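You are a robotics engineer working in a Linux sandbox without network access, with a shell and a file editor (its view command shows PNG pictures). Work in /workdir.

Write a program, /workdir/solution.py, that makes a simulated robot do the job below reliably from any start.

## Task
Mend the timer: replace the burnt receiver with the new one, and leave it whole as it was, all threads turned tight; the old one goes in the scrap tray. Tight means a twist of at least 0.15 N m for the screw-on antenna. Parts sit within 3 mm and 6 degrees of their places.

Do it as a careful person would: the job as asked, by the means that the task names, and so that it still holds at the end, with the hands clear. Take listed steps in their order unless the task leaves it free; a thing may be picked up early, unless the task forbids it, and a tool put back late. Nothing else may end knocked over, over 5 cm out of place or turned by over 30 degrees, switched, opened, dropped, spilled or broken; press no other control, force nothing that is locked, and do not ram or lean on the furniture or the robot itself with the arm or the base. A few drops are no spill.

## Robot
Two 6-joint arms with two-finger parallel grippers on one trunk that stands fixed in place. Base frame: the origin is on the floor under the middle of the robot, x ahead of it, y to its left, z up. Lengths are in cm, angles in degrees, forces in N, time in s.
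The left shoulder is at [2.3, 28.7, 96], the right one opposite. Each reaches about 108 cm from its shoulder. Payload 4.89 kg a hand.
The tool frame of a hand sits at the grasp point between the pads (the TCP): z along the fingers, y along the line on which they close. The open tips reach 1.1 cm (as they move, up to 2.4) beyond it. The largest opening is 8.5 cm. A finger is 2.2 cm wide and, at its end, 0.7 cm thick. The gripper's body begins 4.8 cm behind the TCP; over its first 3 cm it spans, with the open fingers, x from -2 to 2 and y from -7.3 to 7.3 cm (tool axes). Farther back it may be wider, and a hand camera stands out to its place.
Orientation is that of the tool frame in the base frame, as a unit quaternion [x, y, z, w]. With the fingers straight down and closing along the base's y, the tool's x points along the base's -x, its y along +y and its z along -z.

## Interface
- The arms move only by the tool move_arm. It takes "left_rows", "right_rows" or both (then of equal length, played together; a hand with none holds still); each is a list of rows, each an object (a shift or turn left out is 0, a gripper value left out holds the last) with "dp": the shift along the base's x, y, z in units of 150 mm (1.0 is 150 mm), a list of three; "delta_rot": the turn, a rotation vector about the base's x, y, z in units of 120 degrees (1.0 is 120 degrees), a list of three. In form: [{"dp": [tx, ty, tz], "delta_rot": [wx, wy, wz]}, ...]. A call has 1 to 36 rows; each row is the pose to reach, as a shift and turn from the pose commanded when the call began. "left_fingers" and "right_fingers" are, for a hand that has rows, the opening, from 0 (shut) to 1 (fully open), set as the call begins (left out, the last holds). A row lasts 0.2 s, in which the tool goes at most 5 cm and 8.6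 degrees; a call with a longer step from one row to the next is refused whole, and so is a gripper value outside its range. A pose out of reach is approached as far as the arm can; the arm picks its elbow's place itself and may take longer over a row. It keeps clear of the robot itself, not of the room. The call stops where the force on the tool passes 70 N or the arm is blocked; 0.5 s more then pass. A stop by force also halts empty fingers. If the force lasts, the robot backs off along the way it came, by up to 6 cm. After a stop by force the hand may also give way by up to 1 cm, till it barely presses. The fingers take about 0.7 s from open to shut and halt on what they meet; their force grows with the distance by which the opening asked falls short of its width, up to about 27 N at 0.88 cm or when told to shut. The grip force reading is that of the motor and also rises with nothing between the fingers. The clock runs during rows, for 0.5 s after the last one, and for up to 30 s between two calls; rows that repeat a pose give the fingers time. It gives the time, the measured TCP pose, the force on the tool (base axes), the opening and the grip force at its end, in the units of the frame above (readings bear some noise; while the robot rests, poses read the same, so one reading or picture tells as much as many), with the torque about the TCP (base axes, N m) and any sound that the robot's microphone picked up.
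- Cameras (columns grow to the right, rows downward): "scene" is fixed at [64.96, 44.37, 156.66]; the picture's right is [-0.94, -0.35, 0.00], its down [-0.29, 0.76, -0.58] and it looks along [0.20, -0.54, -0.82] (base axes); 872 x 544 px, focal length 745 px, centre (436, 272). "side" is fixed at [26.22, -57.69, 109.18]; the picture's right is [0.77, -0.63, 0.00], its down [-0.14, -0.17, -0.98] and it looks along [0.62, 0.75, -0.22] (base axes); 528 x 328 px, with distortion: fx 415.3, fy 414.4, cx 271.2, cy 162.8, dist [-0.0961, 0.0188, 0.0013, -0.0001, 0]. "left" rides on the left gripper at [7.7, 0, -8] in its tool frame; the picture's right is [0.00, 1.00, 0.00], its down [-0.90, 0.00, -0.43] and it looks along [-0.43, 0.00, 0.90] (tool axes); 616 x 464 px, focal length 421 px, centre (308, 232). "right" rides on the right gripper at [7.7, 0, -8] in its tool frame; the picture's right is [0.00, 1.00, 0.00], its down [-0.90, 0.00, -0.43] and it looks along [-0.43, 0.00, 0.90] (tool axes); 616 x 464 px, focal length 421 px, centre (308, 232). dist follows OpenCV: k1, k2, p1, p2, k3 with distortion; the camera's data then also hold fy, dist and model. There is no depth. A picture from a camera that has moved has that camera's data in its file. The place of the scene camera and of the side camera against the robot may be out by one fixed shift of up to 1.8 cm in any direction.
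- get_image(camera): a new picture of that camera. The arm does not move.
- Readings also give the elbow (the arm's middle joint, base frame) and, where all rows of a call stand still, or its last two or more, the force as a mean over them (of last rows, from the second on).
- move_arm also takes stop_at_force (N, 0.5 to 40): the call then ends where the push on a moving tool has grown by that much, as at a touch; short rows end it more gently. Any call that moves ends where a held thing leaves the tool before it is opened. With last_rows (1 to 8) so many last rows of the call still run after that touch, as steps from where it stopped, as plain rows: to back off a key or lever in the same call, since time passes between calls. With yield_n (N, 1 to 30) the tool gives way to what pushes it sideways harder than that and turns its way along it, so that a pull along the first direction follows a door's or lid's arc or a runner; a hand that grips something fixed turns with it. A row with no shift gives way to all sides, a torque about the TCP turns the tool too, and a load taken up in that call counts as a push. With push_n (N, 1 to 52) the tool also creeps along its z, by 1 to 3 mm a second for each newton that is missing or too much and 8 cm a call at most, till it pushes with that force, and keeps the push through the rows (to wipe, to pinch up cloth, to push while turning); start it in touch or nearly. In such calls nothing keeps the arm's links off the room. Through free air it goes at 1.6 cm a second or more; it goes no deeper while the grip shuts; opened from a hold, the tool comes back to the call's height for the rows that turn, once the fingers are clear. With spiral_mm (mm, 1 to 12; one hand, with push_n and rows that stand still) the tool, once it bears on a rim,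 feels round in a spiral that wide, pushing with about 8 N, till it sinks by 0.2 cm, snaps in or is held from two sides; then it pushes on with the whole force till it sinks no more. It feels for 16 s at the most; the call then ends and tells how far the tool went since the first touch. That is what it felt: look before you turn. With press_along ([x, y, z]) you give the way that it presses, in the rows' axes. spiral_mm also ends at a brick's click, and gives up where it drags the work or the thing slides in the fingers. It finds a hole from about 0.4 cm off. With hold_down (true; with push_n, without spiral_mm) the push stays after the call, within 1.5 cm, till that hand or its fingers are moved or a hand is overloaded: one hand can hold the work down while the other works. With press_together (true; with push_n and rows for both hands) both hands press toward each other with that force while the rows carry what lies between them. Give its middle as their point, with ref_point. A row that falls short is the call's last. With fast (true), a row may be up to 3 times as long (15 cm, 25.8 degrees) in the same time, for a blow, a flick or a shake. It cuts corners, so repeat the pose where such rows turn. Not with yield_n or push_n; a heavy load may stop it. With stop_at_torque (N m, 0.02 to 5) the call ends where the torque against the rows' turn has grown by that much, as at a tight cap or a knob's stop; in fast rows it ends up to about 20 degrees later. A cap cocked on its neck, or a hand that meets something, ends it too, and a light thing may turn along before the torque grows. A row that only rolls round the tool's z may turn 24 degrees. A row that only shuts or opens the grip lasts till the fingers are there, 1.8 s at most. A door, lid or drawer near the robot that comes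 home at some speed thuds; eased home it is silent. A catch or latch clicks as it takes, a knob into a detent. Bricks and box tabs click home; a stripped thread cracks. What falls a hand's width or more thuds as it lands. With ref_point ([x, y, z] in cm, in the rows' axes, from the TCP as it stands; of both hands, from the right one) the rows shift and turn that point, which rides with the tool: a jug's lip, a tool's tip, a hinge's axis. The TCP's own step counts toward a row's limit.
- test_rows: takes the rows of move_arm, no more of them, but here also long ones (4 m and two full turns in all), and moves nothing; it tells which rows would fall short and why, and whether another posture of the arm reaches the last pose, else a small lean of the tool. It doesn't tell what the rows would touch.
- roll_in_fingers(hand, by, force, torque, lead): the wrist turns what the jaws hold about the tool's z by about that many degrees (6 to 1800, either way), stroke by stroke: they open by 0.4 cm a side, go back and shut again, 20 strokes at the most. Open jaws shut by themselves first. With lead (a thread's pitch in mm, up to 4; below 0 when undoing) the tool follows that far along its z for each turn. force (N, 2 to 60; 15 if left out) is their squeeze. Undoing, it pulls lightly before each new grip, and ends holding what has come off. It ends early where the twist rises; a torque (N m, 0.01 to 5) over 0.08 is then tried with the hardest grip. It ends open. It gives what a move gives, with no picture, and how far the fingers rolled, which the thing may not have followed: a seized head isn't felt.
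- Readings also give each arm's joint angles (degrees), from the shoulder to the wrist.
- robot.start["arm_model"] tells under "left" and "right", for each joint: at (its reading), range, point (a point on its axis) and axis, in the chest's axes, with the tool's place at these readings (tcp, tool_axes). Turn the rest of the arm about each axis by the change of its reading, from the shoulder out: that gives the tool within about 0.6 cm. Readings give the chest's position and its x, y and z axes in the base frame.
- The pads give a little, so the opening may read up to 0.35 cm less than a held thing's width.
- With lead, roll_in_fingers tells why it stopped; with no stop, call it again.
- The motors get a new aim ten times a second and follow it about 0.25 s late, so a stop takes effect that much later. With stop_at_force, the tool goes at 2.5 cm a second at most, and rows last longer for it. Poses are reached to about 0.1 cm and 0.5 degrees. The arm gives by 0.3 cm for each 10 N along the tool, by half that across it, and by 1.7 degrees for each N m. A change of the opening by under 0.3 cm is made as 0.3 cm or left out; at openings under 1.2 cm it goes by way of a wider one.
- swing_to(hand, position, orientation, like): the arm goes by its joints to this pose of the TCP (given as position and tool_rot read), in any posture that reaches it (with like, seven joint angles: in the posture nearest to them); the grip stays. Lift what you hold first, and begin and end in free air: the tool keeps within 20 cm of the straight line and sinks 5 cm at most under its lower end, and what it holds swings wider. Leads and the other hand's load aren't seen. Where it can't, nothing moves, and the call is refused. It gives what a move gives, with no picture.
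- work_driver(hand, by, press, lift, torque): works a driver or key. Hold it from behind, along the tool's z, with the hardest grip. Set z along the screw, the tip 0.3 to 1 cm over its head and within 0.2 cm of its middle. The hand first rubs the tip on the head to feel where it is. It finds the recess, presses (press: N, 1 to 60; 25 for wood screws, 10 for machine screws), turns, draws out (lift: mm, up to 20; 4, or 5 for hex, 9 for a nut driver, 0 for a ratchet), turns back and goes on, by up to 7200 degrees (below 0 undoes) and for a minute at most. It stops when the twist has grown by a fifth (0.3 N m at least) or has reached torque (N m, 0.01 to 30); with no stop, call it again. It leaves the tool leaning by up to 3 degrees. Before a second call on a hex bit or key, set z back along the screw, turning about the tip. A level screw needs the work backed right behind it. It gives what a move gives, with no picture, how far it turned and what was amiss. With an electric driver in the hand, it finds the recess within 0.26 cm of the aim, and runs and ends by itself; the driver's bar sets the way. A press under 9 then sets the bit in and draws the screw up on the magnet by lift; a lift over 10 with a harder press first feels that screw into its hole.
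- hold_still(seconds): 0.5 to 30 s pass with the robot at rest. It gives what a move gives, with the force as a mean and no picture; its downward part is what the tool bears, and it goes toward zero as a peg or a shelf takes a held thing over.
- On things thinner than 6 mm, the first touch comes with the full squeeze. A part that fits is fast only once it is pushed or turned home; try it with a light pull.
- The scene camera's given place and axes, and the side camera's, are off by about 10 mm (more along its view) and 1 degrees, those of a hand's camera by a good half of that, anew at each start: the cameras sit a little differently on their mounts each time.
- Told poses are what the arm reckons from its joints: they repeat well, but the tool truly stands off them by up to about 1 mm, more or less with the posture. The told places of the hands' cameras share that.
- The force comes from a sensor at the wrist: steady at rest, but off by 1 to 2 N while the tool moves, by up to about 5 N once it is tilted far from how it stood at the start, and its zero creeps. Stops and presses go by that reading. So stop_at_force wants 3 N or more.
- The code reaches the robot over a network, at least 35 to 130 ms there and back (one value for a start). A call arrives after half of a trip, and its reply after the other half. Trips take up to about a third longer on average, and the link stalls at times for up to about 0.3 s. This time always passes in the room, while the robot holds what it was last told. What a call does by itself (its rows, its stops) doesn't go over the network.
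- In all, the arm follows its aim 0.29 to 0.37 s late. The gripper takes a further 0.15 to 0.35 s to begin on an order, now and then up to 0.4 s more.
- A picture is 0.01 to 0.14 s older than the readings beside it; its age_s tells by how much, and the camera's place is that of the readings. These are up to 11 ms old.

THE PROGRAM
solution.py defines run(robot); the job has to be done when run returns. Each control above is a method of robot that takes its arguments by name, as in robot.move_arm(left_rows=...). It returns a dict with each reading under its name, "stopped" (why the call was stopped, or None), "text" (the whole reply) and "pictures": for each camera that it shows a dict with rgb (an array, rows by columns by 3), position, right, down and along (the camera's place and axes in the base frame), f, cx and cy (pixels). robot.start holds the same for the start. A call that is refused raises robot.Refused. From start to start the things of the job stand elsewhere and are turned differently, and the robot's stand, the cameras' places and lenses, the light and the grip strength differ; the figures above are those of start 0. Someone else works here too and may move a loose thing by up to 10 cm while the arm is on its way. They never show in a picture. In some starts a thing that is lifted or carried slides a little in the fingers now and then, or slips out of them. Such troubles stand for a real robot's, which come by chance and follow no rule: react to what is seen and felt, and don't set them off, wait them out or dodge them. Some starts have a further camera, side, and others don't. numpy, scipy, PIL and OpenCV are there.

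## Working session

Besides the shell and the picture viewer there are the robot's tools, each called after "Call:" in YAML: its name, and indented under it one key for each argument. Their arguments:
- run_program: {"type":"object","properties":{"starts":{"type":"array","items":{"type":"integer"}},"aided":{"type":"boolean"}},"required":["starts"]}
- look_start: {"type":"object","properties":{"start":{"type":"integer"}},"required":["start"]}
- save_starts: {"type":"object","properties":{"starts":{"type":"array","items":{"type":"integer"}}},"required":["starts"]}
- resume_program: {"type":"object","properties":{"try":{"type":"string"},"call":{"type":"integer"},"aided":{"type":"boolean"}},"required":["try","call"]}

Start 0 reads:
time: 0.0
left_position: [54.13, 14.67, 111.08]
left_tool_rot: [0.0, 1.0, 0.0, 0.0]
left_force: [0.0, 0.0, 0.0]
left_moment: [0.0, 0.0, 0.0]
left_gripper_width: 8.53
left_grasp_force: 0.0
left_joint angles: [15.6, 6.2, 0.0, 88.1, 94.3, 90.0, 15.6]
left_elbow: [10.29, 40.1, 138.19]
right_position: [56.6, -20.68, 112.4]
right_tool_rot: [0.0, 1.0, 0.0, 0.0]
right_force: [0.0, 0.0, 0.0]
right_moment: [0.0, 0.0, 0.0]
right_gripper_width: 8.53
right_grasp_force: 0.0
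right_joint angles: [8.7, 5.5, 0.0, 87.0, 92.5, 90.0, 8.7]
right_elbow: [9.91, -40.7, 138.3]
chest position: [-0.0, -0.0, 95.99]
chest axes: [[1.0, -0.0002, 0.0], [0.0002, 1.0, 0.0], [0.0, 0.0, 1.0]]
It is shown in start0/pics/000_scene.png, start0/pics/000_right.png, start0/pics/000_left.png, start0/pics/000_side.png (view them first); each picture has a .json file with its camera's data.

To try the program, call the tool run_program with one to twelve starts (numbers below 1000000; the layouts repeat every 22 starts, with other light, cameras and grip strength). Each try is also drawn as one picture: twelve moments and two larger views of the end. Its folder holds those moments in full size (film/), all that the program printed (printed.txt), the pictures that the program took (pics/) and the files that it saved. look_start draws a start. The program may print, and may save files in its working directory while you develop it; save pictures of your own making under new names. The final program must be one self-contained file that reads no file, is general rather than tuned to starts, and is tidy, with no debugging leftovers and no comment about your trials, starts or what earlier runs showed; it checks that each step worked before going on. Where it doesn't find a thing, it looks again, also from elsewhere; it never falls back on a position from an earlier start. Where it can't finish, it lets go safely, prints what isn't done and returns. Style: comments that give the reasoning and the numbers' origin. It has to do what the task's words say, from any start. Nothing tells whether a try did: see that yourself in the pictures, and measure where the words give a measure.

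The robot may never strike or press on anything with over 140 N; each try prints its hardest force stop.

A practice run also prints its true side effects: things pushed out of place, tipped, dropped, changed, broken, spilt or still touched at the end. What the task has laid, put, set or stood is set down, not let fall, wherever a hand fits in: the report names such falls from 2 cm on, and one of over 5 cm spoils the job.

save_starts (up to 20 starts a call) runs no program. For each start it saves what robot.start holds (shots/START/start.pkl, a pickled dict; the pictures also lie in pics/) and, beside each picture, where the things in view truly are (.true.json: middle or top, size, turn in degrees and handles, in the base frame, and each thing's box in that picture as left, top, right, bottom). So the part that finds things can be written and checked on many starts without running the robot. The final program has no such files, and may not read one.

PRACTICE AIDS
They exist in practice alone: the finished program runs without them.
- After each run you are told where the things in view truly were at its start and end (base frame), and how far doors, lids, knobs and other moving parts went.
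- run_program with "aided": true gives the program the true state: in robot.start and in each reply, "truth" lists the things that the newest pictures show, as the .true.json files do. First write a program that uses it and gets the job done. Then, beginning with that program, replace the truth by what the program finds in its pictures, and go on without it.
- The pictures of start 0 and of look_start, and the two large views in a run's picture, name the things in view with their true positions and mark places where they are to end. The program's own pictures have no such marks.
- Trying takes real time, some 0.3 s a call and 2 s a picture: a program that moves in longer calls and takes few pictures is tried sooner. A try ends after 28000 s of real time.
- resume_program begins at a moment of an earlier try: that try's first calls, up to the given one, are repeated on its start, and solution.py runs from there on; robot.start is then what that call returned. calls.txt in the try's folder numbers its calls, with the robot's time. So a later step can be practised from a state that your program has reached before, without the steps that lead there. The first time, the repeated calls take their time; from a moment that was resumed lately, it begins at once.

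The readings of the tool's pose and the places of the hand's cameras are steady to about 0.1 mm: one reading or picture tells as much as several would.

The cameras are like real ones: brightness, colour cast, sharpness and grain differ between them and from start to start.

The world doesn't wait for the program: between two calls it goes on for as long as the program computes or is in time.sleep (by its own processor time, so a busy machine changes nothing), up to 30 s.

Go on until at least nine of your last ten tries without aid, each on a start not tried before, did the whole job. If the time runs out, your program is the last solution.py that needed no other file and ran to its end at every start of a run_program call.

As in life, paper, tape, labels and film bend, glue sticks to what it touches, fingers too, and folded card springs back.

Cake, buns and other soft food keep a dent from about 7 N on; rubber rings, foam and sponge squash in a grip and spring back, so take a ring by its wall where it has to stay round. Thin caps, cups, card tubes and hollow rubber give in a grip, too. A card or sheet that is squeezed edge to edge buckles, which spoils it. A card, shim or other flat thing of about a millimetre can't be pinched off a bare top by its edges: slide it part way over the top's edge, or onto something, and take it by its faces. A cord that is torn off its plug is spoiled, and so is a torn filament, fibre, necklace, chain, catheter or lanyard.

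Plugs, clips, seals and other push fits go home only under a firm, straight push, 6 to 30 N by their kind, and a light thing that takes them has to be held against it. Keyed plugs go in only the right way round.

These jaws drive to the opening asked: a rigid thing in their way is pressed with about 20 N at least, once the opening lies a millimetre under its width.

```bash
cd /workdir; ls -laR . | head -50; nproc; python3 -c "import cv2, numpy, scipy; print(cv2.__version__, numpy.__version__, scipy.__version__)"; for f in start0/pics/*.json; do echo $f; cat $f; echo; done
```

```text
.:
total 16
drwxr-xr-x  4 agent agent 4096 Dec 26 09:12 .
drwxr-xr-x 22 root  root  4096 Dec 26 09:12 ..
drwxr-xr-x  2 agent agent 4096 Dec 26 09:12 pics
drwxr-xr-x  3 agent agent 4096 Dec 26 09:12 start0

./pics:
total 8
drwxr-xr-x 2 agent agent 4096 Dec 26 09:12 .
drwxr-xr-x 4 agent agent 4096 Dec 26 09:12 ..

./start0:
total 12
drwxr-xr-x 3 agent agent 4096 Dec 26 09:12 .
drwxr-xr-x 4 agent agent 4096 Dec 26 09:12 ..
drwxr-xr-x 2 agent agent 4096 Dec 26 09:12 pics

./start0/pics:
total 1500
drwxr-xr-x 2 agent agent   4096 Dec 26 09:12 .
drwxr-xr-x 3 agent agent   4096 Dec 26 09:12 ..
-rw-r--r-- 1 agent agent    193 Jan  1  1970 000_left.json
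-rw-r--r-- 1 agent agent 302638 Jan  1  1970 000_left.png
-rw-r--r-- 1 agent agent    195 Jan  1  1970 000_right.json
-rw-r--r-- 1 agent agent 281444 Jan  1  1970 000_right.png
-rw-r--r-- 1 agent agent    197 Jan  1  1970 000_scene.json
-rw-r--r-- 1 agent agent 702225 Jan  1  1970 000_scene.png
-rw-r--r-- 1 agent agent    276 Jan  1  1970 000_side.json
-rw-r--r-- 1 agent agent 220398 Jan  1  1970 000_side.png
2
4.12.0 2.3.5 1.16.1
start0/pics/000_left.json
{"position": [46.51, 14.63, 119.1], "right": [0.0008, 1.0, -0.001], "down": [0.9031, -0.0003, 0.4294], "along": [0.4294, -0.0013, -0.9031], "f": 421.3, "cx": 308.0, "cy": 232.0, "age_s": 0.038}
start0/pics/000_right.json
{"position": [48.9, -20.75, 120.39], "right": [0.0021, 1.0, -0.0006], "down": [0.9028, -0.0016, 0.4301], "along": [0.4301, -0.0014, -0.9028], "f": 421.3, "cx": 308.0, "cy": 232.0, "age_s": 0.033}
start0/pics/000_scene.json
{"position": [64.96, 44.37, 156.66], "right": [-0.9366, -0.3505, 0.0], "down": [-0.2862, 0.7648, -0.5772], "along": [0.2023, -0.5406, -0.8166], "f": 745.4, "cx": 436.0, "cy": 272.0, "age_s": 0.087}
start0/pics/000_side.json
{"position": [26.22, -57.69, 109.18], "right": [0.7728, -0.6347, 0.0], "down": [-0.1399, -0.1703, -0.9754], "along": [0.6191, 0.7538, -0.2204], "f": 415.3, "cx": 271.2, "cy": 162.8, "fy": 414.4, "dist": [-0.0961, 0.0188, 0.0013, -0.0001, 0], "model": "radial", "age_s": 0.074}
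```

View /workdir/start0/pics/000_scene.png

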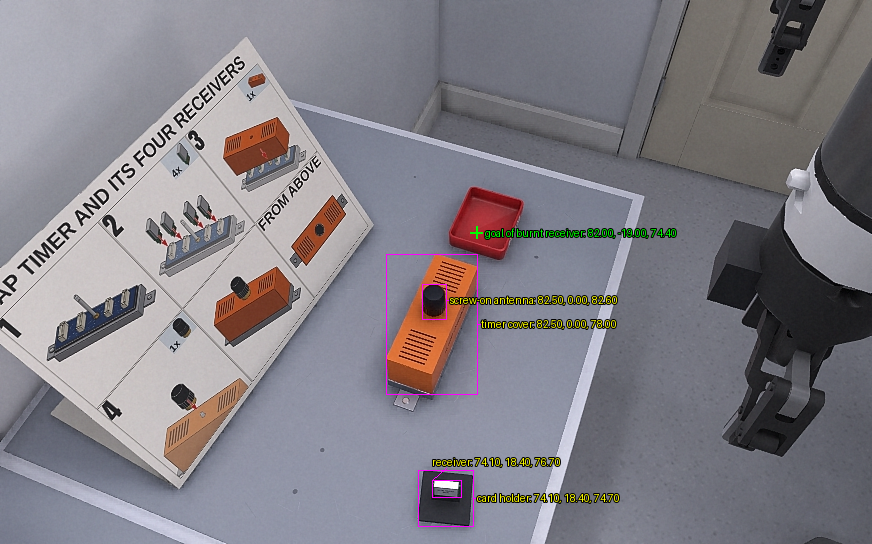

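View /workdir/start0/pics/000_right.png

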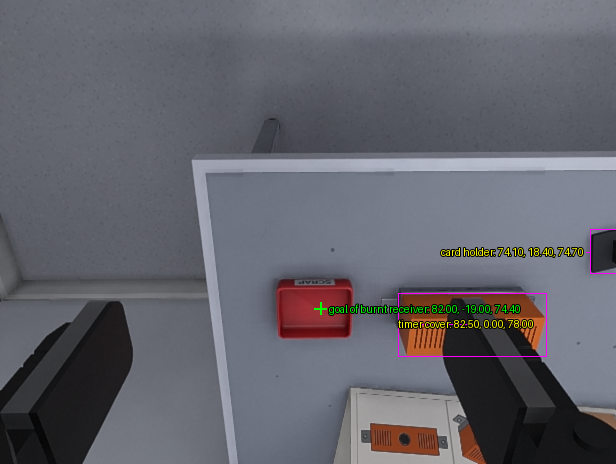

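View /workdir/start0/pics/000_left.png

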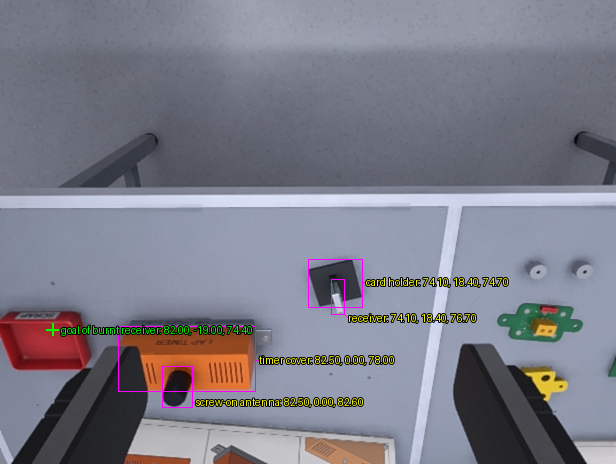

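View /workdir/start0/pics/000_side.png

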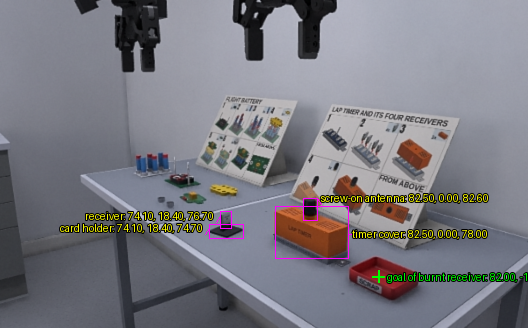

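```bash
cd /workdir; python3 -c "
from PIL import Image
im=Image.open('start0/pics/000_scene.png').crop((0,30,390,500)).resize((1170,1410),Image.LANCZOS).rotate(-38,expand=True,resample=Image.BICUBIC); im.save('/tmp/a.png')"
```

```text
(no output)
```

View /tmp/a.png

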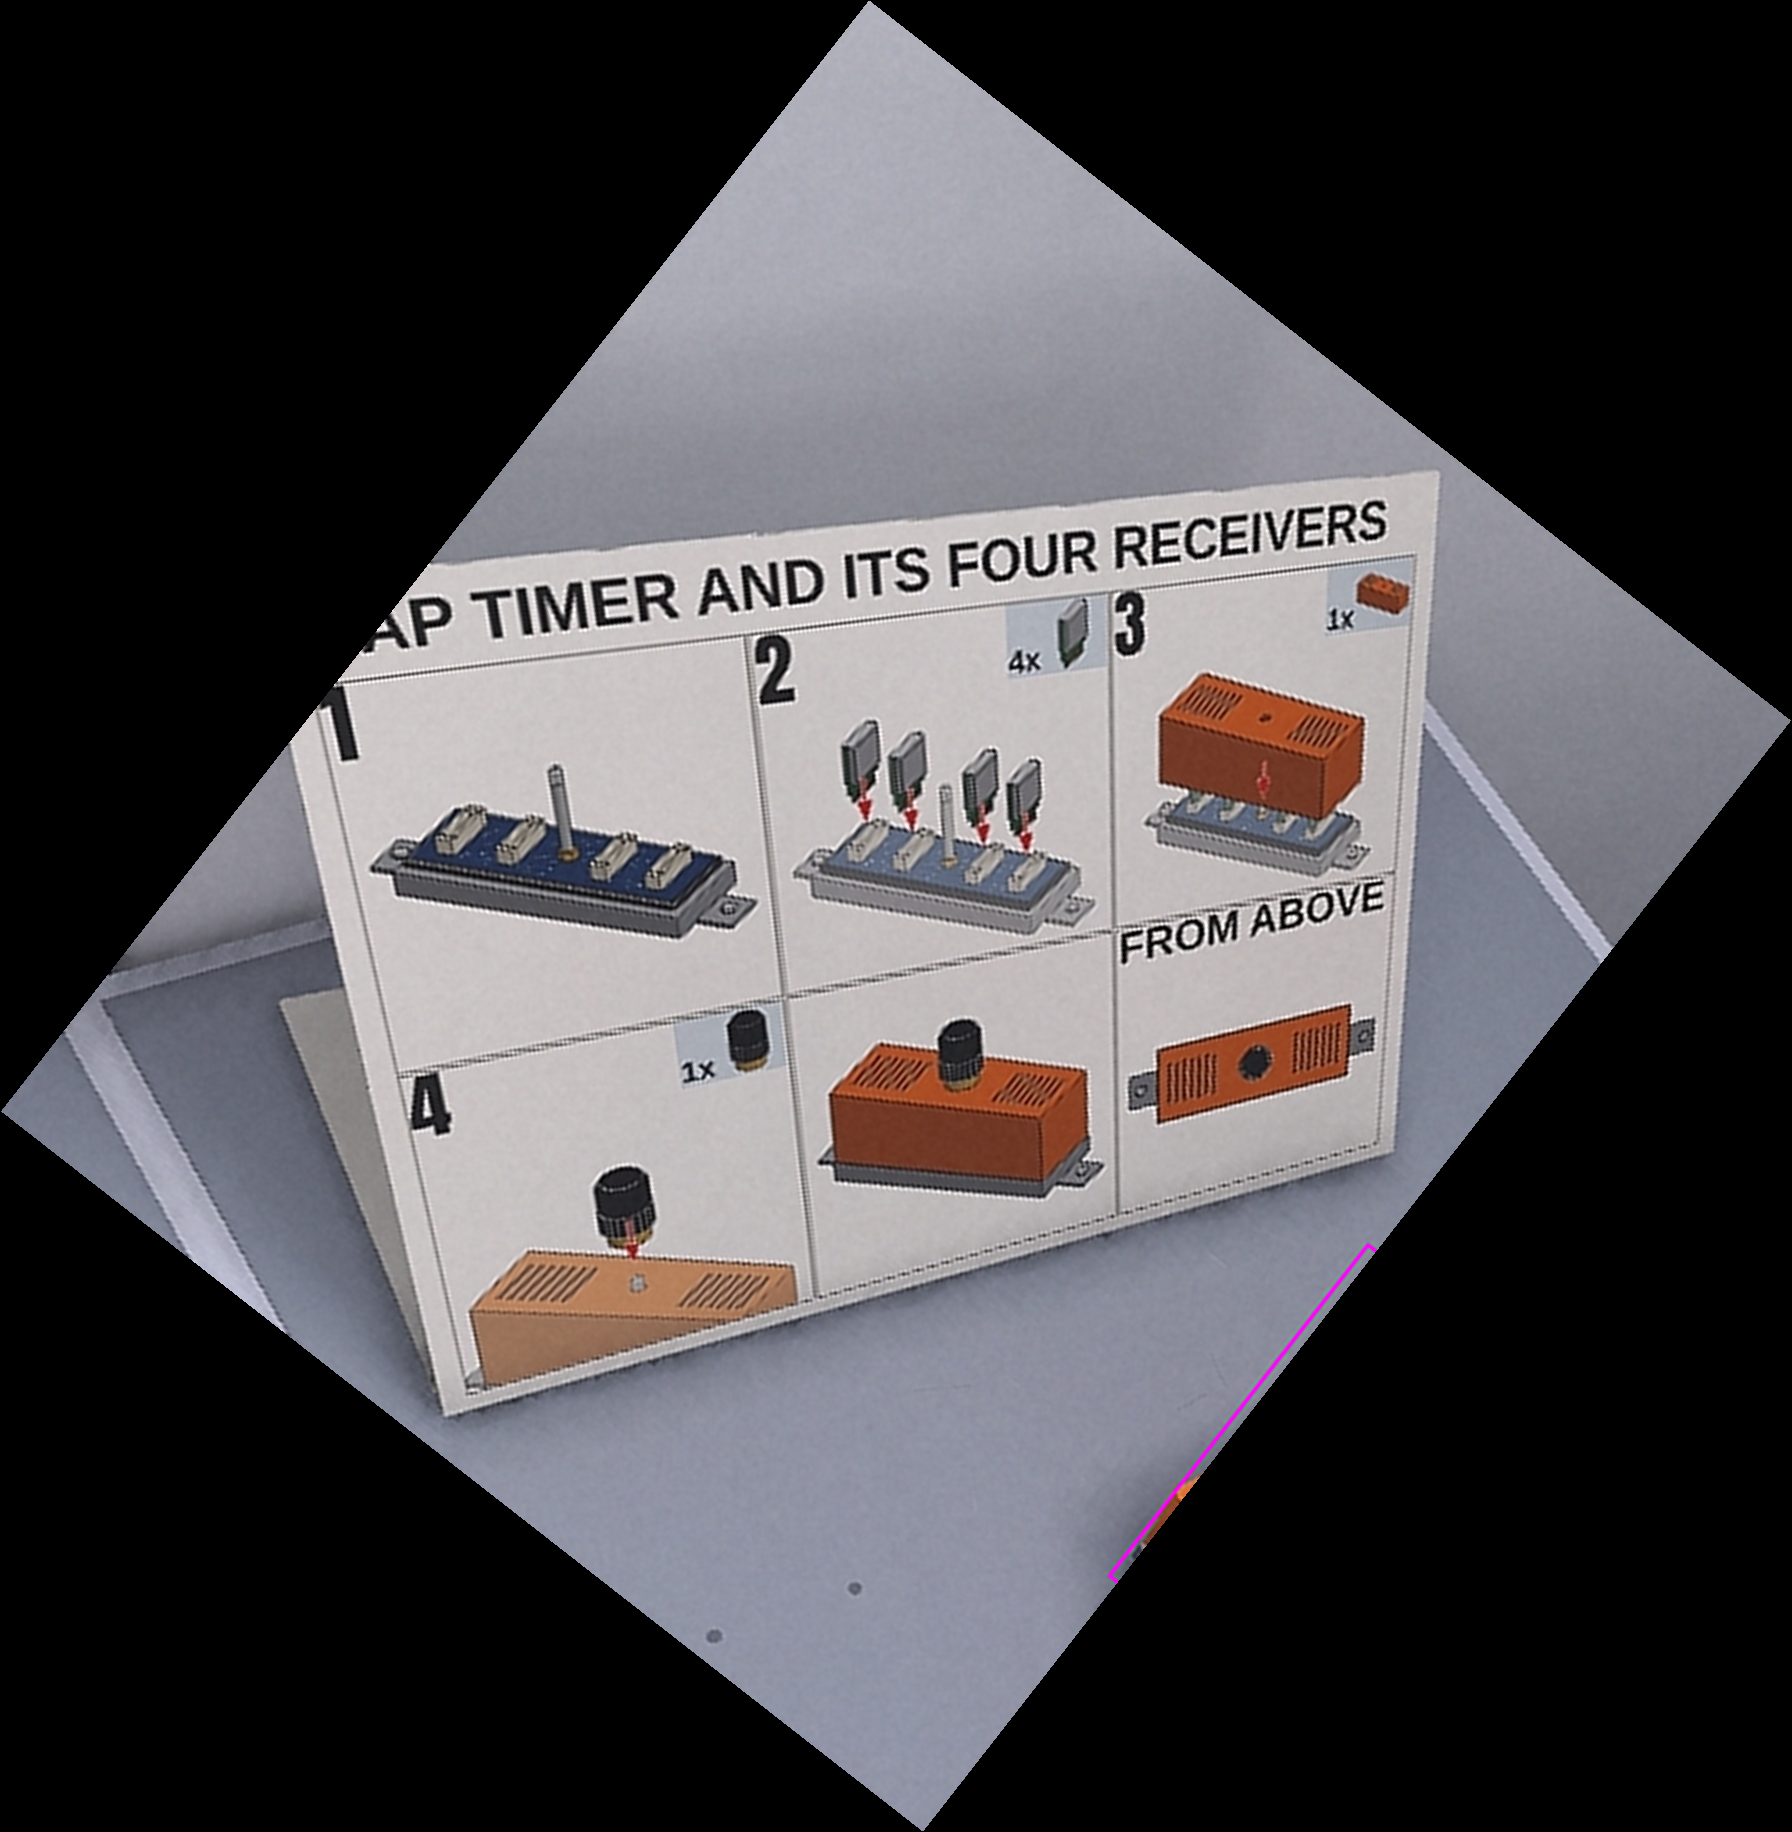

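Call:
save_starts:
  starts: [0,1,2,3,4,5,6,7,8,9,10]

```text
shots/0: start.pkl, pics/000_scene.true.json, pics/000_right.true.json, pics/000_left.true.json, pics/000_side.true.json
shots/1: start.pkl, pics/000_scene.true.json, pics/000_right.true.json, pics/000_left.true.json, pics/000_side.true.json
shots/2: start.pkl, pics/000_scene.true.json, pics/000_right.true.json, pics/000_left.true.json, pics/000_side.true.json
shots/3: start.pkl, pics/000_scene.true.json, pics/000_right.true.json, pics/000_left.true.json, pics/000_side.true.json
shots/4: start.pkl, pics/000_scene.true.json, pics/000_right.true.json, pics/000_left.true.json, pics/000_side.true.json
shots/5: start.pkl, pics/000_scene.true.json, pics/000_right.true.json, pics/000_left.true.json, pics/000_side.true.json
shots/6: start.pkl, pics/000_scene.true.json, pics/000_right.true.json, pics/000_left.true.json, pics/000_side.true.json
shots/7: start.pkl, pics/000_scene.true.json, pics/000_right.true.json, pics/000_left.true.json, pics/000_side.true.json
shots/8: start.pkl, pics/000_scene.true.json, pics/000_right.true.json, pics/000_left.true.json, pics/000_side.true.json
shots/9: start.pkl, pics/000_scene.true.json, pics/000_right.true.json, pics/000_left.true.json, pics/000_side.true.json
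shots/10: start.pkl, pics/000_scene.true.json, pics/000_right.true.json, pics/000_left.true.json, pics/000_side.true.json
```

```bash
cd /workdir; ls shots/0 shots/0/pics; cat shots/0/pics/000_scene.true.json; echo; python3 -c "
import pickle
d=pickle.load(open('shots/0/start.pkl','rb'))
for k,v in d.items():
    if k=='pictures':
        for c,p in v.items(): print(c,{a:(b if a!='rgb' else b.shape) for a,b in p.items()})
    else: print(k,repr(v))
"
python3 -c "
import json,glob,pickle
for s in range(11):
    d=pickle.load(open(f'shots/{s}/start.pkl','rb'))
    print(s,d['left_position'],d['right_position'],d['chest position'] if 'chest position' in d else None, {c:(p['position'],p['f'],p['rgb'].shape) for c,p in d['pictures'].items()})
    seen={}
    for f in glob.glob(f'shots/{s}/pics/*.true.json'):
        j=json.load(open(f))
        for t in (j if isinstance(j,list) else j.get('things',j)):
            seen[t['name']]={k:v for k,v in t.items() if k not in('name','box')}
    for k,v in seen.items(): print('    ',k,v)
"
```

```text
shots/0:
pics
start.pkl

shots/0/pics:
000_left.json
000_left.png
000_left.true.json
000_right.json
000_right.png
000_right.true.json
000_scene.json
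000_scene.png
000_scene.true.json
000_side.json
000_side.png
000_side.true.json
{"time_s": 0.0, "things": [{"name": "timer cover", "centre": [82.5, 0.0, 78.0], "size": [15.8, 5.6, 5.2], "yaw": -90.0, "tilt": 0, "foot_top_z": [75.4, 80.6], "box": [386, 254, 477, 394]}, {"name": "receiver", "centre": [74.1, 18.4, 76.7], "size": [0.8, 3.0, 3.8], "yaw": -75.0, "tilt": 0, "foot_top_z": [74.8, 78.6], "box": [432, 480, 461, 497]}, {"name": "screw-on antenna", "centre": [82.5, 0.0, 82.6], "size": [2.8, 2.8, 4.1], "yaw": -90.0, "tilt": 0, "foot_top_z": [80.6, 84.7], "box": [422, 284, 446, 319]}, {"name": "scrap tray", "top": [82.0, -19.0, 74.4], "size": [8.6, 7.0], "yaw": -90.0}, {"name": "card holder", "centre": [74.1, 18.4, 74.7], "size": [5.6, 5.6, 1.5], "yaw": -75.0, "tilt": 0, "foot_top_z": [74.0, 75.5], "box": [418, 470, 473, 526]}]}
stopped None
text 'time: 0.0\nleft_position: [54.13, 14.67, 111.08]\nleft_tool_rot: [0.0, 1.0, 0.0, 0.0]\nleft_force: [0.0, 0.0, 0.0]\nleft_moment: [0.0, 0.0, 0.0]\nleft_gripper_width: 8.53\nleft_grasp_force: 0.0\nleft_joint angles: [15.6, 6.2, 0.0, 88.1, 94.3, 90.0, 15.6]\nleft_elbow: [10.29, 40.1, 138.19]\nright_position: [56.6, -20.68, 112.4]\nright_tool_rot: [0.0, 1.0, 0.0, 0.0]\nright_force: [0.0, 0.0, 0.0]\nright_moment: [0.0, 0.0, 0.0]\nright_gripper_width: 8.53\nright_grasp_force: 0.0\nright_joint angles: [8.7, 5.5, 0.0, 87.0, 92.5, 90.0, 8.7]\nright_elbow: [9.91, -40.7, 138.3]\nchest position: [-0.0, -0.0, 95.99]\nchest axes: [[1.0, -0.0002, 0.0], [0.0002, 1.0, 0.0], [0.0, 0.0, 1.0]]'
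time 0.0
left_position [54.13, 14.67, 111.08]
left_tool_rot [0.0, 1.0, 0.0, 0.0]
left_force [0.0, 0.0, 0.0]
left_moment [0.0, 0.0, 0.0]
left_gripper_width 8.53
left_grasp_force 0.0
left_joint angles [15.6, 6.2, 0.0, 88.1, 94.3, 90.0, 15.6]
left_elbow [10.29, 40.1, 138.19]
right_position [56.6, -20.68, 112.4]
right_tool_rot [0.0, 1.0, 0.0, 0.0]
right_force [0.0, 0.0, 0.0]
right_moment [0.0, 0.0, 0.0]
right_gripper_width 8.53
right_grasp_force 0.0
right_joint angles [8.7, 5.5, 0.0, 87.0, 92.5, 90.0, 8.7]
right_elbow [9.91, -40.7, 138.3]
chest position [-0.0, -0.0, 95.99]
chest axes [[1.0, -0.0002, 0.0], [0.0002, 1.0, 0.0], [0.0, 0.0, 1.0]]
scene {'position': array([ 64.96,  44.37, 156.66]), 'right': array([-0.9366, -0.3505,  0.    ]), 'down': array([-0.2862,  0.7648, -0.5772]), 'along': array([ 0.2023, -0.5406, -0.8166]), 'f': 745.4, 'cx': 436.0, 'cy': 272.0, 'age_s': 0.087, 'rgb': (544, 872, 3)}
right {'position': array([ 48.9 , -20.75, 120.39]), 'right': array([ 2.1e-03,  1.0e+00, -6.0e-04]), 'down': array([ 0.9028, -0.0016,  0.4301]), 'along': array([ 0.4301, -0.0014, -0.9028]), 'f': 421.3, 'cx': 308.0, 'cy': 232.0, 'age_s': 0.033, 'rgb': (464, 616, 3)}
left {'position': array([ 46.51,  14.63, 119.1 ]), 'right': array([ 8.e-04,  1.e+00, -1.e-03]), 'down': array([ 9.031e-01, -3.000e-04,  4.294e-01]), 'along': array([ 0.4294, -0.0013, -0.9031]), 'f': 421.3, 'cx': 308.0, 'cy': 232.0, 'age_s': 0.038, 'rgb': (464, 616, 3)}
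side {'position': array([ 26.22, -57.69, 109.18]), 'right': array([ 0.7728, -0.6347,  0.    ]), 'down': array([-0.1399, -0.1703, -0.9754]), 'along': array([ 0.6191,  0.7538, -0.2204]), 'f': 415.3, 'cx': 271.2, 'cy': 162.8, 'fy': 414.4, 'dist': array([-0.0961,  0.0188,  0.0013, -0.0001,  0.    ]), 'model': 'radial', 'age_s': 0.074, 'rgb': (328, 528, 3)}
arm_model {'left': {'at': [15.57, 6.24, 0.0, 88.1, 94.33, 89.98, 15.62], 'range': [[-170.0, 170.0], [-95.0, 112.0], [0.0, 0.0], [2.0, 164.0], [-66.0, 273.0], [-170.0, 170.0], [-175.0, 175.0]], 'point': [[6.0, 42.0, 0.0], [2.3, 28.71, 0.0], [2.3, 28.71, 0.0], [10.26, 40.09, 42.25], [47.91, 29.59, 39.28], [44.5, 17.36, 39.28], [54.13, 14.67, 29.28]], 'axis': [[0.0, 0.0, -1.0], [0.2685, 0.9633, 0.0], [0.0, 0.0, 0.0], [0.2685, 0.9633, 0.0], [-0.2685, -0.9633, 0.0], [0.9633, -0.2685, -0.0002], [0.0003, 0.0002, 1.0]], 'slides': [False, False, False, False, False, False, False], 'tcp': [54.13, 14.67, 15.08], 'tool_axes': [[-1.0, -0.0009, 0.0003], [-0.0009, 1.0, -0.0002], [-0.0003, -0.0002, -1.0]]}, 'right': {'at': [8.71, 5.5, 0.0, 87.0, 92.51, 89.99, 8.72], 'range': [[-170.0, 170.0], [-95.0, 112.0], [0.0, 0.0], [2.0, 164.0], [-66.0, 273.0], [-170.0, 170.0], [-175.0, 175.0]], 'point': [[6.0, -42.0, 0.0], [3.91, -28.36, 0.0], [3.91, -28.36, 0.0], [9.92, -40.69, 42.3], [48.63, -34.76, 40.6], [46.71, -22.21, 40.6], [56.6, -20.69, 30.6]], 'axis': [[0.0, 0.0, 1.0], [-0.1514, 0.9885, 0.0], [0.0, 0.0, 0.0], [-0.1514, 0.9885, 0.0], [0.1514, -0.9885, 0.0], [-0.9885, -0.1514, -0.0002], [0.0002, 0.0002, -1.0]], 'slides': [False, False, False, False, False, False, False], 'tcp': [56.6, -20.69, 16.39], 'tool_axes': [[-1.0, 0.0002, -0.0002], [0.0002, 1.0, 0.0002], [0.0002, 0.0002, -1.0]]}}
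0 [54.13, 14.67, 111.08] [56.6, -20.68, 112.4] [-0.0, -0.0, 95.99] {'scene': (array([ 64.96,  44.37, 156.66]), 745.4, (544, 872, 3)), 'right': (array([ 48.9 , -20.75, 120.39]), 421.3, (464, 616, 3)), 'left': (array([ 46.51,  14.63, 119.1 ]), 421.3, (464, 616, 3)), 'side': (array([ 26.22, -57.69, 109.18]), 415.3, (328, 528, 3))}
     timer cover {'centre': [82.5, 0.0, 78.0], 'size': [15.8, 5.6, 5.2], 'yaw': -90.0, 'tilt': 0, 'foot_top_z': [75.4, 80.6]}
     receiver {'centre': [74.1, 18.4, 76.7], 'size': [0.8, 3.0, 3.8], 'yaw': -75.0, 'tilt': 0, 'foot_top_z': [74.8, 78.6]}
     screw-on antenna {'centre': [82.5, 0.0, 82.6], 'size': [2.8, 2.8, 4.1], 'yaw': -90.0, 'tilt': 0, 'foot_top_z': [80.6, 84.7]}
     scrap tray {'top': [82.0, -19.0, 74.4], 'size': [8.6, 7.0], 'yaw': -90.0}
     card holder {'centre': [74.1, 18.4, 74.7], 'size': [5.6, 5.6, 1.5], 'yaw': -75.0, 'tilt': 0, 'foot_top_z': [74.0, 75.5]}
1 [54.89, 22.45, 104.32] [56.12, -21.46, 105.27] [-0.0, -0.01, 96.0] {'scene': (array([ 62.57, -57.06, 137.53]), 747.3, (544, 872, 3)), 'right': (array([ 48.47, -21.43, 113.25]), 421.3, (464, 616, 3)), 'left': (array([ 47.13,  22.52, 112.32]), 421.3, (464, 616, 3)), 'side': (array([ 16.07, -89.27, 109.68]), 415.3, (328, 528, 3))}
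     timer cover {'centre': [77.5, 0.0, 78.0], 'size': [15.8, 5.6, 5.2], 'yaw': -90.0, 'tilt': 0, 'foot_top_z': [75.4, 80.6]}
     receiver {'centre': [74.6, 16.3, 76.7], 'size': [0.8, 3.0, 3.8], 'yaw': -80.0, 'tilt': 0, 'foot_top_z': [74.8, 78.6]}
     screw-on antenna {'centre': [77.5, 0.0, 82.6], 'size': [2.8, 2.8, 4.1], 'yaw': -90.0, 'tilt': 0, 'foot_top_z': [80.6, 84.7]}
     scrap tray {'centre': [83.1, -14.0, 75.2], 'size': [9.6, 8.0, 2.4], 'yaw': 170.0, 'tilt': 0, 'foot_top_z': [74.0, 76.4]}
     card holder {'centre': [74.6, 16.3, 74.7], 'size': [5.6, 5.6, 1.5], 'yaw': -80.0, 'tilt': 0, 'foot_top_z': [74.0, 75.5]}
     knurled nut {'centre': [67.0, 48.3, 74.6], 'size': [1.9, 2.0, 1.3], 'yaw': -90.0, 'tilt': 0, 'foot_top_z': [74.0, 75.3]}
     contact board {'centre': [75.5, 45.5, 74.8], 'size': [11.4, 5.8, 1.7], 'yaw': -96.0, 'tilt': 0, 'foot_top_z': [74.0, 75.7]}
2 [54.27, 13.91, 111.7] [58.1, -27.41, 106.61] [0.0, -0.01, 96.0] {'scene': (array([ 44.05,  49.59, 135.14]), 747.3, (544, 872, 3)), 'right': (array([ 50.35, -27.44, 114.62]), 421.3, (464, 616, 3)), 'left': (array([ 46.66,  13.8 , 119.7 ]), 421.3, (464, 616, 3)), 'side': (array([ 38.93, -72.54, 112.4 ]), 415.3, (328, 528, 3))}
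     timer cover {'centre': [87.5, -5.0, 78.0], 'size': [15.8, 5.6, 5.2], 'yaw': -90.0, 'tilt': 0, 'foot_top_z': [75.4, 80.6]}
     receiver {'centre': [79.9, 8.9, 76.7], 'size': [0.8, 3.0, 3.8], 'yaw': -95.0, 'tilt': 0, 'foot_top_z': [74.8, 78.6]}
     screw-on antenna {'centre': [87.5, -5.0, 82.6], 'size': [2.8, 2.8, 4.1], 'yaw': -90.0, 'tilt': 0, 'foot_top_z': [80.6, 84.7]}
     scrap tray {'centre': [87.0, -24.0, 75.2], 'size': [9.6, 8.0, 2.4], 'yaw': -90.0, 'tilt': 0, 'foot_top_z': [74.0, 76.4]}
3 [52.17, 33.31, 109.97] [54.18, -14.0, 110.86] [0.01, 0.01, 95.99] {'scene': (array([ 52.27,  48.81, 156.99]), 747.3, (544, 872, 3)), 'right': (array([ 46.46, -14.04, 118.88]), 421.3, (464, 616, 3)), 'left': (array([ 44.53,  33.23, 117.98]), 421.3, (464, 616, 3)), 'side': (array([ 16.07,  59.94, 106.48]), 415.3, (328, 528, 3))}
     timer cover {'centre': [82.5, 10.0, 78.0], 'size': [15.8, 5.6, 5.2], 'yaw': -90.0, 'tilt': 0, 'foot_top_z': [75.4, 80.6]}
     receiver {'centre': [82.4, 26.2, 76.7], 'size': [0.8, 3.0, 3.8], 'yaw': -94.0, 'tilt': 0, 'foot_top_z': [74.8, 78.6]}
     screw-on antenna {'centre': [82.5, 10.0, 82.6], 'size': [2.8, 2.8, 4.1], 'yaw': -90.0, 'tilt': 0, 'foot_top_z': [80.6, 84.7]}
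     scrap tray {'centre': [78.3, -4.8, 75.2], 'size': [9.6, 8.0, 2.4], 'yaw': 158.0, 'tilt': 0, 'foot_top_z': [74.0, 76.4]}
     knurled nut {'centre': [72.0, 52.7, 74.6], 'size': [1.9, 2.0, 1.3], 'yaw': -90.0, 'tilt': 0, 'foot_top_z': [74.0, 75.3]}
4 [52.6, 28.34, 112.78] [60.48, -28.45, 105.44] [-0.0, -0.01, 96.0] {'scene': (array([ 58.63,  52.81, 156.54]), 747.3, (544, 872, 3)), 'right': (array([ 52.75, -28.45, 113.44]), 421.3, (464, 616, 3)), 'left': (array([ 44.93,  28.24, 120.79]), 421.3, (464, 616, 3)), 'side': (array([ 17.66, -55.28, 109.91]), 415.3, (328, 528, 3))}
     timer cover {'centre': [87.5, 5.0, 78.0], 'size': [15.8, 5.6, 5.2], 'yaw': -90.0, 'tilt': 0, 'foot_top_z': [75.4, 80.6]}
     receiver {'centre': [76.0, 24.9, 76.7], 'size': [0.8, 3.0, 3.8], 'yaw': -78.0, 'tilt': 0, 'foot_top_z': [74.8, 78.6]}
     screw-on antenna {'centre': [87.5, 5.0, 82.6], 'size': [2.8, 2.8, 4.1], 'yaw': -90.0, 'tilt': 0, 'foot_top_z': [80.6, 84.7]}
     scrap tray {'centre': [87.0, -14.0, 75.2], 'size': [9.6, 8.0, 2.4], 'yaw': -90.0, 'tilt': 0, 'foot_top_z': [74.0, 76.4]}
5 [56.79, 23.84, 107.04] [56.58, -26.03, 111.66] [0.01, -0.01, 95.98] {'scene': (array([ 49.51,  99.91, 148.27]), 747.3, (544, 872, 3)), 'right': (array([ 48.88, -26.09, 119.69]), 421.3, (464, 616, 3)), 'left': (array([ 49.17,  23.81, 115.05]), 421.3, (464, 616, 3)), 'side': (array([ 21.49, -51.48, 124.69]), 415.3, (328, 528, 3))}
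     timer cover {'centre': [77.5, 0.0, 78.0], 'size': [15.8, 5.6, 5.2], 'yaw': -90.0, 'tilt': 0, 'foot_top_z': [75.4, 80.6]}
     receiver {'centre': [64.7, 12.8, 76.7], 'size': [0.8, 3.0, 3.8], 'yaw': -60.0, 'tilt': 0, 'foot_top_z': [74.8, 78.6]}
     screw-on antenna {'centre': [77.5, 0.0, 82.6], 'size': [2.8, 2.8, 4.1], 'yaw': -90.0, 'tilt': 0, 'foot_top_z': [80.6, 84.7]}
     scrap tray {'centre': [77.0, -19.0, 75.2], 'size': [9.6, 8.0, 2.4], 'yaw': -90.0, 'tilt': 0, 'foot_top_z': [74.0, 76.4]}
     card holder {'centre': [64.7, 12.8, 74.7], 'size': [5.6, 5.6, 1.5], 'yaw': -60.0, 'tilt': 0, 'foot_top_z': [74.0, 75.5]}
     knurled nut {'centre': [67.0, 48.3, 74.6], 'size': [1.9, 2.0, 1.3], 'yaw': -90.0, 'tilt': 0, 'foot_top_z': [74.0, 75.3]}
     contact board {'centre': [75.5, 45.5, 74.8], 'size': [11.4, 5.8, 1.7], 'yaw': -96.0, 'tilt': 0, 'foot_top_z': [74.0, 75.7]}
6 [66.19, 33.65, 107.37] [60.67, -19.88, 106.62] [-0.01, 0.01, 96.0] {'scene': (array([103.43,  57.21, 142.82]), 738.1, (544, 872, 3)), 'right': (array([ 53.01, -19.92, 114.56]), 421.3, (464, 616, 3)), 'left': (array([ 58.55,  33.68, 115.37]), 421.3, (464, 616, 3)), 'side': (array([ 23.54, -44.93, 114.08]), 415.3, (328, 528, 3))}
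     timer cover {'centre': [82.5, 5.0, 78.0], 'size': [15.8, 5.6, 5.2], 'yaw': -90.0, 'tilt': 0, 'foot_top_z': [75.4, 80.6]}
     receiver {'centre': [69.9, 23.9, 76.7], 'size': [0.8, 3.0, 3.8], 'yaw': -111.0, 'tilt': 0, 'foot_top_z': [74.8, 78.6]}
     screw-on antenna {'centre': [82.5, 5.0, 82.6], 'size': [2.8, 2.8, 4.1], 'yaw': -90.0, 'tilt': 0, 'foot_top_z': [80.6, 84.7]}
     scrap tray {'centre': [82.0, -14.0, 75.2], 'size': [9.6, 8.0, 2.4], 'yaw': -90.0, 'tilt': 0, 'foot_top_z': [74.0, 76.4]}
     card holder {'centre': [69.9, 23.9, 74.7], 'size': [5.6, 5.6, 1.5], 'yaw': -111.0, 'tilt': 0, 'foot_top_z': [74.0, 75.5]}
     knurled nut {'centre': [72.0, 53.3, 74.6], 'size': [1.9, 2.0, 1.3], 'yaw': -90.0, 'tilt': 0, 'foot_top_z': [74.0, 75.3]}
     contact board {'centre': [80.5, 50.5, 74.8], 'size': [11.4, 5.8, 1.7], 'yaw': -96.0, 'tilt': 0, 'foot_top_z': [74.0, 75.7]}
     cell spacer {'centre': [91.0, 50.5, 74.6], 'size': [11.2, 5.8, 1.1], 'yaw': -86.0, 'tilt': 0, 'foot_top_z': [74.0, 75.1]}
7 [57.38, 34.57, 102.61] [51.91, -21.22, 104.64] [0.01, -0.01, 95.99] {'scene': (array([ 61.59,  72.36, 135.65]), 747.3, (544, 872, 3)), 'right': (array([ 44.14, -21.27, 112.65]), 421.3, (464, 616, 3)), 'left': (array([ 49.74,  34.49, 110.65]), 421.3, (464, 616, 3)), 'side': (array([ 29.19, -55.45, 112.85]), 415.3, (328, 528, 3))}
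     timer cover {'centre': [82.5, 5.0, 78.0], 'size': [15.8, 5.6, 5.2], 'yaw': -90.0, 'tilt': 0, 'foot_top_z': [75.4, 80.6]}
     receiver {'centre': [89.6, 24.5, 76.7], 'size': [0.8, 3.0, 3.8], 'yaw': -53.0, 'tilt': 0, 'foot_top_z': [74.8, 78.6]}
     screw-on antenna {'centre': [82.5, 5.0, 82.6], 'size': [2.8, 2.8, 4.1], 'yaw': -90.0, 'tilt': 0, 'foot_top_z': [80.6, 84.7]}
     scrap tray {'centre': [72.8, 12.1, 75.2], 'size': [9.6, 8.0, 2.4], 'yaw': -176.0, 'tilt': 0, 'foot_top_z': [74.0, 76.4]}
     knurled nut {'centre': [72.0, 53.3, 74.6], 'size': [1.9, 2.0, 1.3], 'yaw': -90.0, 'tilt': 0, 'foot_top_z': [74.0, 75.3]}
     contact board {'centre': [80.5, 50.5, 74.8], 'size': [11.4, 5.8, 1.7], 'yaw': -96.0, 'tilt': 0, 'foot_top_z': [74.0, 75.7]}
     card holder {'centre': [89.6, 24.5, 74.7], 'size': [5.6, 5.6, 1.5], 'yaw': -53.0, 'tilt': 0, 'foot_top_z': [74.0, 75.5]}
8 [51.82, 21.44, 107.73] [62.22, -30.07, 106.92] [-0.01, -0.0, 96.0] {'scene': (array([ 44.55,  56.83, 134.47]), 747.3, (544, 872, 3)), 'right': (array([ 54.48, -30.1 , 114.98]), 421.3, (464, 616, 3)), 'left': (array([ 44.17,  21.33, 115.78]), 421.3, (464, 616, 3)), 'side': (array([-18.36, 116.04, 116.44]), 415.3, (328, 528, 3))}
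     timer cover {'centre': [87.5, 0.0, 78.0], 'size': [15.8, 5.6, 5.2], 'yaw': -90.0, 'tilt': 0, 'foot_top_z': [75.4, 80.6]}
     receiver {'centre': [93.3, 15.3, 76.7], 'size': [0.8, 3.0, 3.8], 'yaw': -115.0, 'tilt': 0, 'foot_top_z': [74.8, 78.6]}
     screw-on antenna {'centre': [87.5, 0.0, 82.6], 'size': [2.8, 2.8, 4.1], 'yaw': -90.0, 'tilt': 0, 'foot_top_z': [80.6, 84.7]}
     scrap tray {'centre': [87.0, -19.0, 75.2], 'size': [9.6, 8.0, 2.4], 'yaw': -90.0, 'tilt': 0, 'foot_top_z': [74.0, 76.4]}
9 [62.34, 26.12, 108.8] [52.58, -19.49, 102.75] [-0.0, -0.02, 95.99] {'scene': (array([ 39.21,  60.92, 133.65]), 747.3, (544, 872, 3)), 'right': (array([ 44.84, -19.5 , 110.76]), 421.3, (464, 616, 3)), 'left': (array([ 54.7 ,  26.08, 116.81]), 421.3, (464, 616, 3)), 'side': (array([ 31.41, -57.27, 115.38]), 415.3, (328, 528, 3))}
     timer cover {'centre': [77.5, 5.0, 78.0], 'size': [15.8, 5.6, 5.2], 'yaw': -90.0, 'tilt': 0, 'foot_top_z': [75.4, 80.6]}
     receiver {'centre': [66.1, 20.5, 76.7], 'size': [0.8, 3.0, 3.8], 'yaw': -106.0, 'tilt': 0, 'foot_top_z': [74.8, 78.6]}
     screw-on antenna {'centre': [77.5, 5.0, 82.6], 'size': [2.8, 2.8, 4.1], 'yaw': -90.0, 'tilt': 0, 'foot_top_z': [80.6, 84.7]}
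     scrap tray {'centre': [77.0, -14.0, 75.2], 'size': [9.6, 8.0, 2.4], 'yaw': -90.0, 'tilt': 0, 'foot_top_z': [74.0, 76.4]}
     card holder {'centre': [66.1, 20.5, 74.7], 'size': [5.6, 5.6, 1.5], 'yaw': -106.0, 'tilt': 0, 'foot_top_z': [74.0, 75.5]}
     knurled nut {'centre': [67.0, 53.3, 74.6], 'size': [1.9, 2.0, 1.3], 'yaw': -90.0, 'tilt': 0, 'foot_top_z': [74.0, 75.3]}
     lap timer leaflet {'centre': [95.3, 13.3, 87.3], 'size': [42.0, 19.3, 26.5], 'yaw': -90.0, 'tilt': 0, 'foot_top_z': [74.0, 100.5]}
     contact board {'centre': [75.5, 50.5, 74.8], 'size': [11.4, 5.8, 1.7], 'yaw': -96.0, 'tilt': 0, 'foot_top_z': [74.0, 75.7]}
10 [62.42, 28.0, 102.35] [58.66, -26.15, 106.92] [-0.01, -0.01, 95.98] {'scene': (array([ 59.55,  47.32, 153.2 ]), 738.7, (544, 872, 3)), 'right': (array([ 50.99, -26.14, 114.94]), 421.3, (464, 616, 3)), 'left': (array([ 54.67,  28.06, 110.36]), 421.3, (464, 616, 3)), 'side': (array([ 35.18, -60.72, 112.65]), 415.3, (328, 528, 3))}
     timer cover {'centre': [82.5, 0.0, 78.0], 'size': [15.8, 5.6, 5.2], 'yaw': -90.0, 'tilt': 0, 'foot_top_z': [75.4, 80.6]}
     receiver {'centre': [70.0, 20.0, 76.7], 'size': [0.8, 3.0, 3.8], 'yaw': -110.0, 'tilt': 0, 'foot_top_z': [74.8, 78.6]}
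     screw-on antenna {'centre': [82.5, 0.0, 82.6], 'size': [2.8, 2.8, 4.1], 'yaw': -90.0, 'tilt': 0, 'foot_top_z': [80.6, 84.7]}
     scrap tray {'centre': [82.2, -14.7, 75.2], 'size': [9.6, 8.0, 2.4], 'yaw': 12.0, 'tilt': 0, 'foot_top_z': [74.0, 76.4]}
     card holder {'centre': [70.0, 20.0, 74.7], 'size': [5.6, 5.6, 1.5], 'yaw': -110.0, 'tilt': 0, 'foot_top_z': [74.0, 75.5]}
     knurled nut {'centre': [72.0, 48.3, 74.6], 'size': [1.9, 2.0, 1.3], 'yaw': -90.0, 'tilt': 0, 'foot_top_z': [74.0, 75.3]}
     contact board {'centre': [80.5, 45.5, 74.8], 'size': [11.4, 5.8, 1.7], 'yaw': -96.0, 'tilt': 0, 'foot_top_z': [74.0, 75.7]}
     cell spacer {'centre': [91.0, 45.5, 74.6], 'size': [11.2, 5.8, 1.1], 'yaw': -86.0, 'tilt': 0, 'foot_top_z': [74.0, 75.1]}
```

Call:
save_starts:
  starts: [11,12,13,14,15,16,17,18,19,20,21]

```text
shots/11: start.pkl, pics/000_scene.true.json, pics/000_right.true.json, pics/000_left.true.json, pics/000_side.true.json
shots/12: start.pkl, pics/000_scene.true.json, pics/000_right.true.json, pics/000_left.true.json, pics/000_side.true.json
shots/13: start.pkl, pics/000_scene.true.json, pics/000_right.true.json, pics/000_left.true.json, pics/000_side.true.json
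shots/14: start.pkl, pics/000_scene.true.json, pics/000_right.true.json, pics/000_left.true.json, pics/000_side.true.json
shots/15: start.pkl, pics/000_scene.true.json, pics/000_right.true.json, pics/000_left.true.json, pics/000_side.true.json
shots/16: start.pkl, pics/000_scene.true.json, pics/000_right.true.json, pics/000_left.true.json, pics/000_side.true.json
shots/17: start.pkl, pics/000_scene.true.json, pics/000_right.true.json, pics/000_left.true.json, pics/000_side.true.json
shots/18: start.pkl, pics/000_scene.true.json, pics/000_right.true.json, pics/000_left.true.json, pics/000_side.true.json
shots/19: start.pkl, pics/000_scene.true.json, pics/000_right.true.json, pics/000_left.true.json, pics/000_side.true.json
shots/20: start.pkl, pics/000_scene.true.json, pics/000_right.true.json, pics/000_left.true.json, pics/000_side.true.json
shots/21: start.pkl, pics/000_scene.true.json, pics/000_right.true.json, pics/000_left.true.json, pics/000_side.true.json
```

```bash
cd /workdir; python3 -c "
import json,glob,pickle
for s in range(22):
    d=pickle.load(open(f'shots/{s}/start.pkl','rb'))
    seen={}
    for f in glob.glob(f'shots/{s}/pics/*.true.json'):
        j=json.load(open(f))
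        for t in j['things']:
            seen[t['name']]=t
    print(s, list(d['pictures']), ' | '.join(f\"{k[:9]} {v.get('centre',v.get('top'))} {v['yaw']}\" for k,v in seen.items() if k in('timer cover','receiver','scrap tray','lap timer leaflet')))
"
python3 -c "
from PIL import Image
W=Image.new('RGB',(436*4,272*6))
for s in range(22):
    W.paste(Image.open(f'shots/{s}/pics/000_scene.png').resize((436,272),Image.LANCZOS),((s%4)*436,(s//4)*272))
W.save('/tmp/a.png')"
```

```text
0 ['scene', 'right', 'left', 'side'] timer cov [82.5, 0.0, 78.0] -90.0 | receiver [74.1, 18.4, 76.7] -75.0 | scrap tra [82.0, -19.0, 74.4] -90.0
1 ['scene', 'right', 'left', 'side'] timer cov [77.5, 0.0, 78.0] -90.0 | receiver [74.6, 16.3, 76.7] -80.0 | scrap tra [83.1, -14.0, 75.2] 170.0
2 ['scene', 'right', 'left', 'side'] timer cov [87.5, -5.0, 78.0] -90.0 | receiver [79.9, 8.9, 76.7] -95.0 | scrap tra [87.0, -24.0, 75.2] -90.0
3 ['scene', 'right', 'left', 'side'] timer cov [82.5, 10.0, 78.0] -90.0 | receiver [82.4, 26.2, 76.7] -94.0 | scrap tra [78.3, -4.8, 75.2] 158.0
4 ['scene', 'right', 'left', 'side'] timer cov [87.5, 5.0, 78.0] -90.0 | receiver [76.0, 24.9, 76.7] -78.0 | scrap tra [87.0, -14.0, 75.2] -90.0
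5 ['scene', 'right', 'left', 'side'] timer cov [77.5, 0.0, 78.0] -90.0 | receiver [64.7, 12.8, 76.7] -60.0 | scrap tra [77.0, -19.0, 75.2] -90.0
6 ['scene', 'right', 'left', 'side'] timer cov [82.5, 5.0, 78.0] -90.0 | receiver [69.9, 23.9, 76.7] -111.0 | scrap tra [82.0, -14.0, 75.2] -90.0
7 ['scene', 'right', 'left', 'side'] timer cov [82.5, 5.0, 78.0] -90.0 | receiver [89.6, 24.5, 76.7] -53.0 | scrap tra [72.8, 12.1, 75.2] -176.0
8 ['scene', 'right', 'left', 'side'] timer cov [87.5, 0.0, 78.0] -90.0 | receiver [93.3, 15.3, 76.7] -115.0 | scrap tra [87.0, -19.0, 75.2] -90.0
9 ['scene', 'right', 'left', 'side'] timer cov [77.5, 5.0, 78.0] -90.0 | receiver [66.1, 20.5, 76.7] -106.0 | scrap tra [77.0, -14.0, 75.2] -90.0 | lap timer [95.3, 13.3, 87.3] -90.0
10 ['scene', 'right', 'left', 'side'] timer cov [82.5, 0.0, 78.0] -90.0 | receiver [70.0, 20.0, 76.7] -110.0 | scrap tra [82.2, -14.7, 75.2] 12.0
11 ['scene', 'right', 'left', 'side'] timer cov [87.5, -5.0, 78.0] -90.0 | receiver [78.0, 0.9, 76.7] -101.0 | scrap tra [87.0, -24.0, 74.4] -90.0
12 ['scene', 'right', 'left', 'side'] timer cov [77.5, 10.0, 78.0] -90.0 | receiver [68.1, 22.4, 76.7] -80.0 | scrap tra [78.8, -5.6, 75.2] -172.0
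13 ['scene', 'right', 'left', 'side'] timer cov [87.5, -5.0, 78.0] -90.0 | receiver [81.7, 11.6, 76.7] -74.0 | scrap tra [87.0, -24.0, 74.4] -90.0
14 ['scene', 'right', 'left', 'side'] timer cov [69.0, -47.7, 78.0] -135.0 | receiver [73.4, -32.3, 76.7] -129.0 | scrap tra [59.6, -42.3, 75.2] 92.0 | lap timer [78.2, -61.7, 87.3] -129.0
15 ['scene', 'right', 'left', 'side'] timer cov [87.5, 15.0, 78.0] -90.0 | receiver [77.6, 27.8, 76.7] -96.0 | scrap tra [78.7, 16.3, 74.4] -94.0
16 ['scene', 'right', 'left', 'side'] timer cov [77.5, 10.0, 78.0] -90.0 | receiver [70.0, 21.1, 76.7] -89.0 | scrap tra [77.0, -9.0, 75.2] -90.0
17 ['scene', 'right', 'left', 'side'] timer cov [82.5, 5.0, 78.0] -90.0 | receiver [92.5, 25.6, 76.7] -99.0 | scrap tra [82.0, -14.0, 75.2] -90.0
18 ['scene', 'right', 'left', 'side'] timer cov [87.5, 0.0, 78.0] -90.0 | receiver [81.1, 20.1, 76.7] -56.0 | scrap tra [77.7, 2.1, 74.4] -67.0
19 ['scene', 'right', 'left', 'side'] timer cov [82.5, 10.0, 78.0] -90.0 | receiver [83.9, 30.6, 76.7] -82.0 | scrap tra [82.0, -9.0, 74.4] -90.0
20 ['scene', 'right', 'left', 'side'] timer cov [77.5, 15.0, 78.0] -90.0 | receiver [82.0, 35.9, 76.7] -92.0 | scrap tra [77.0, -4.0, 75.2] -90.0
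21 ['scene', 'right', 'left', 'side'] timer cov [87.5, 5.0, 78.0] -90.0 | receiver [77.6, 16.1, 76.7] -85.0 | scrap tra [87.0, -14.0, 74.4] -90.0 | lap timer [103.5, 11.8, 87.3] -91.0
```

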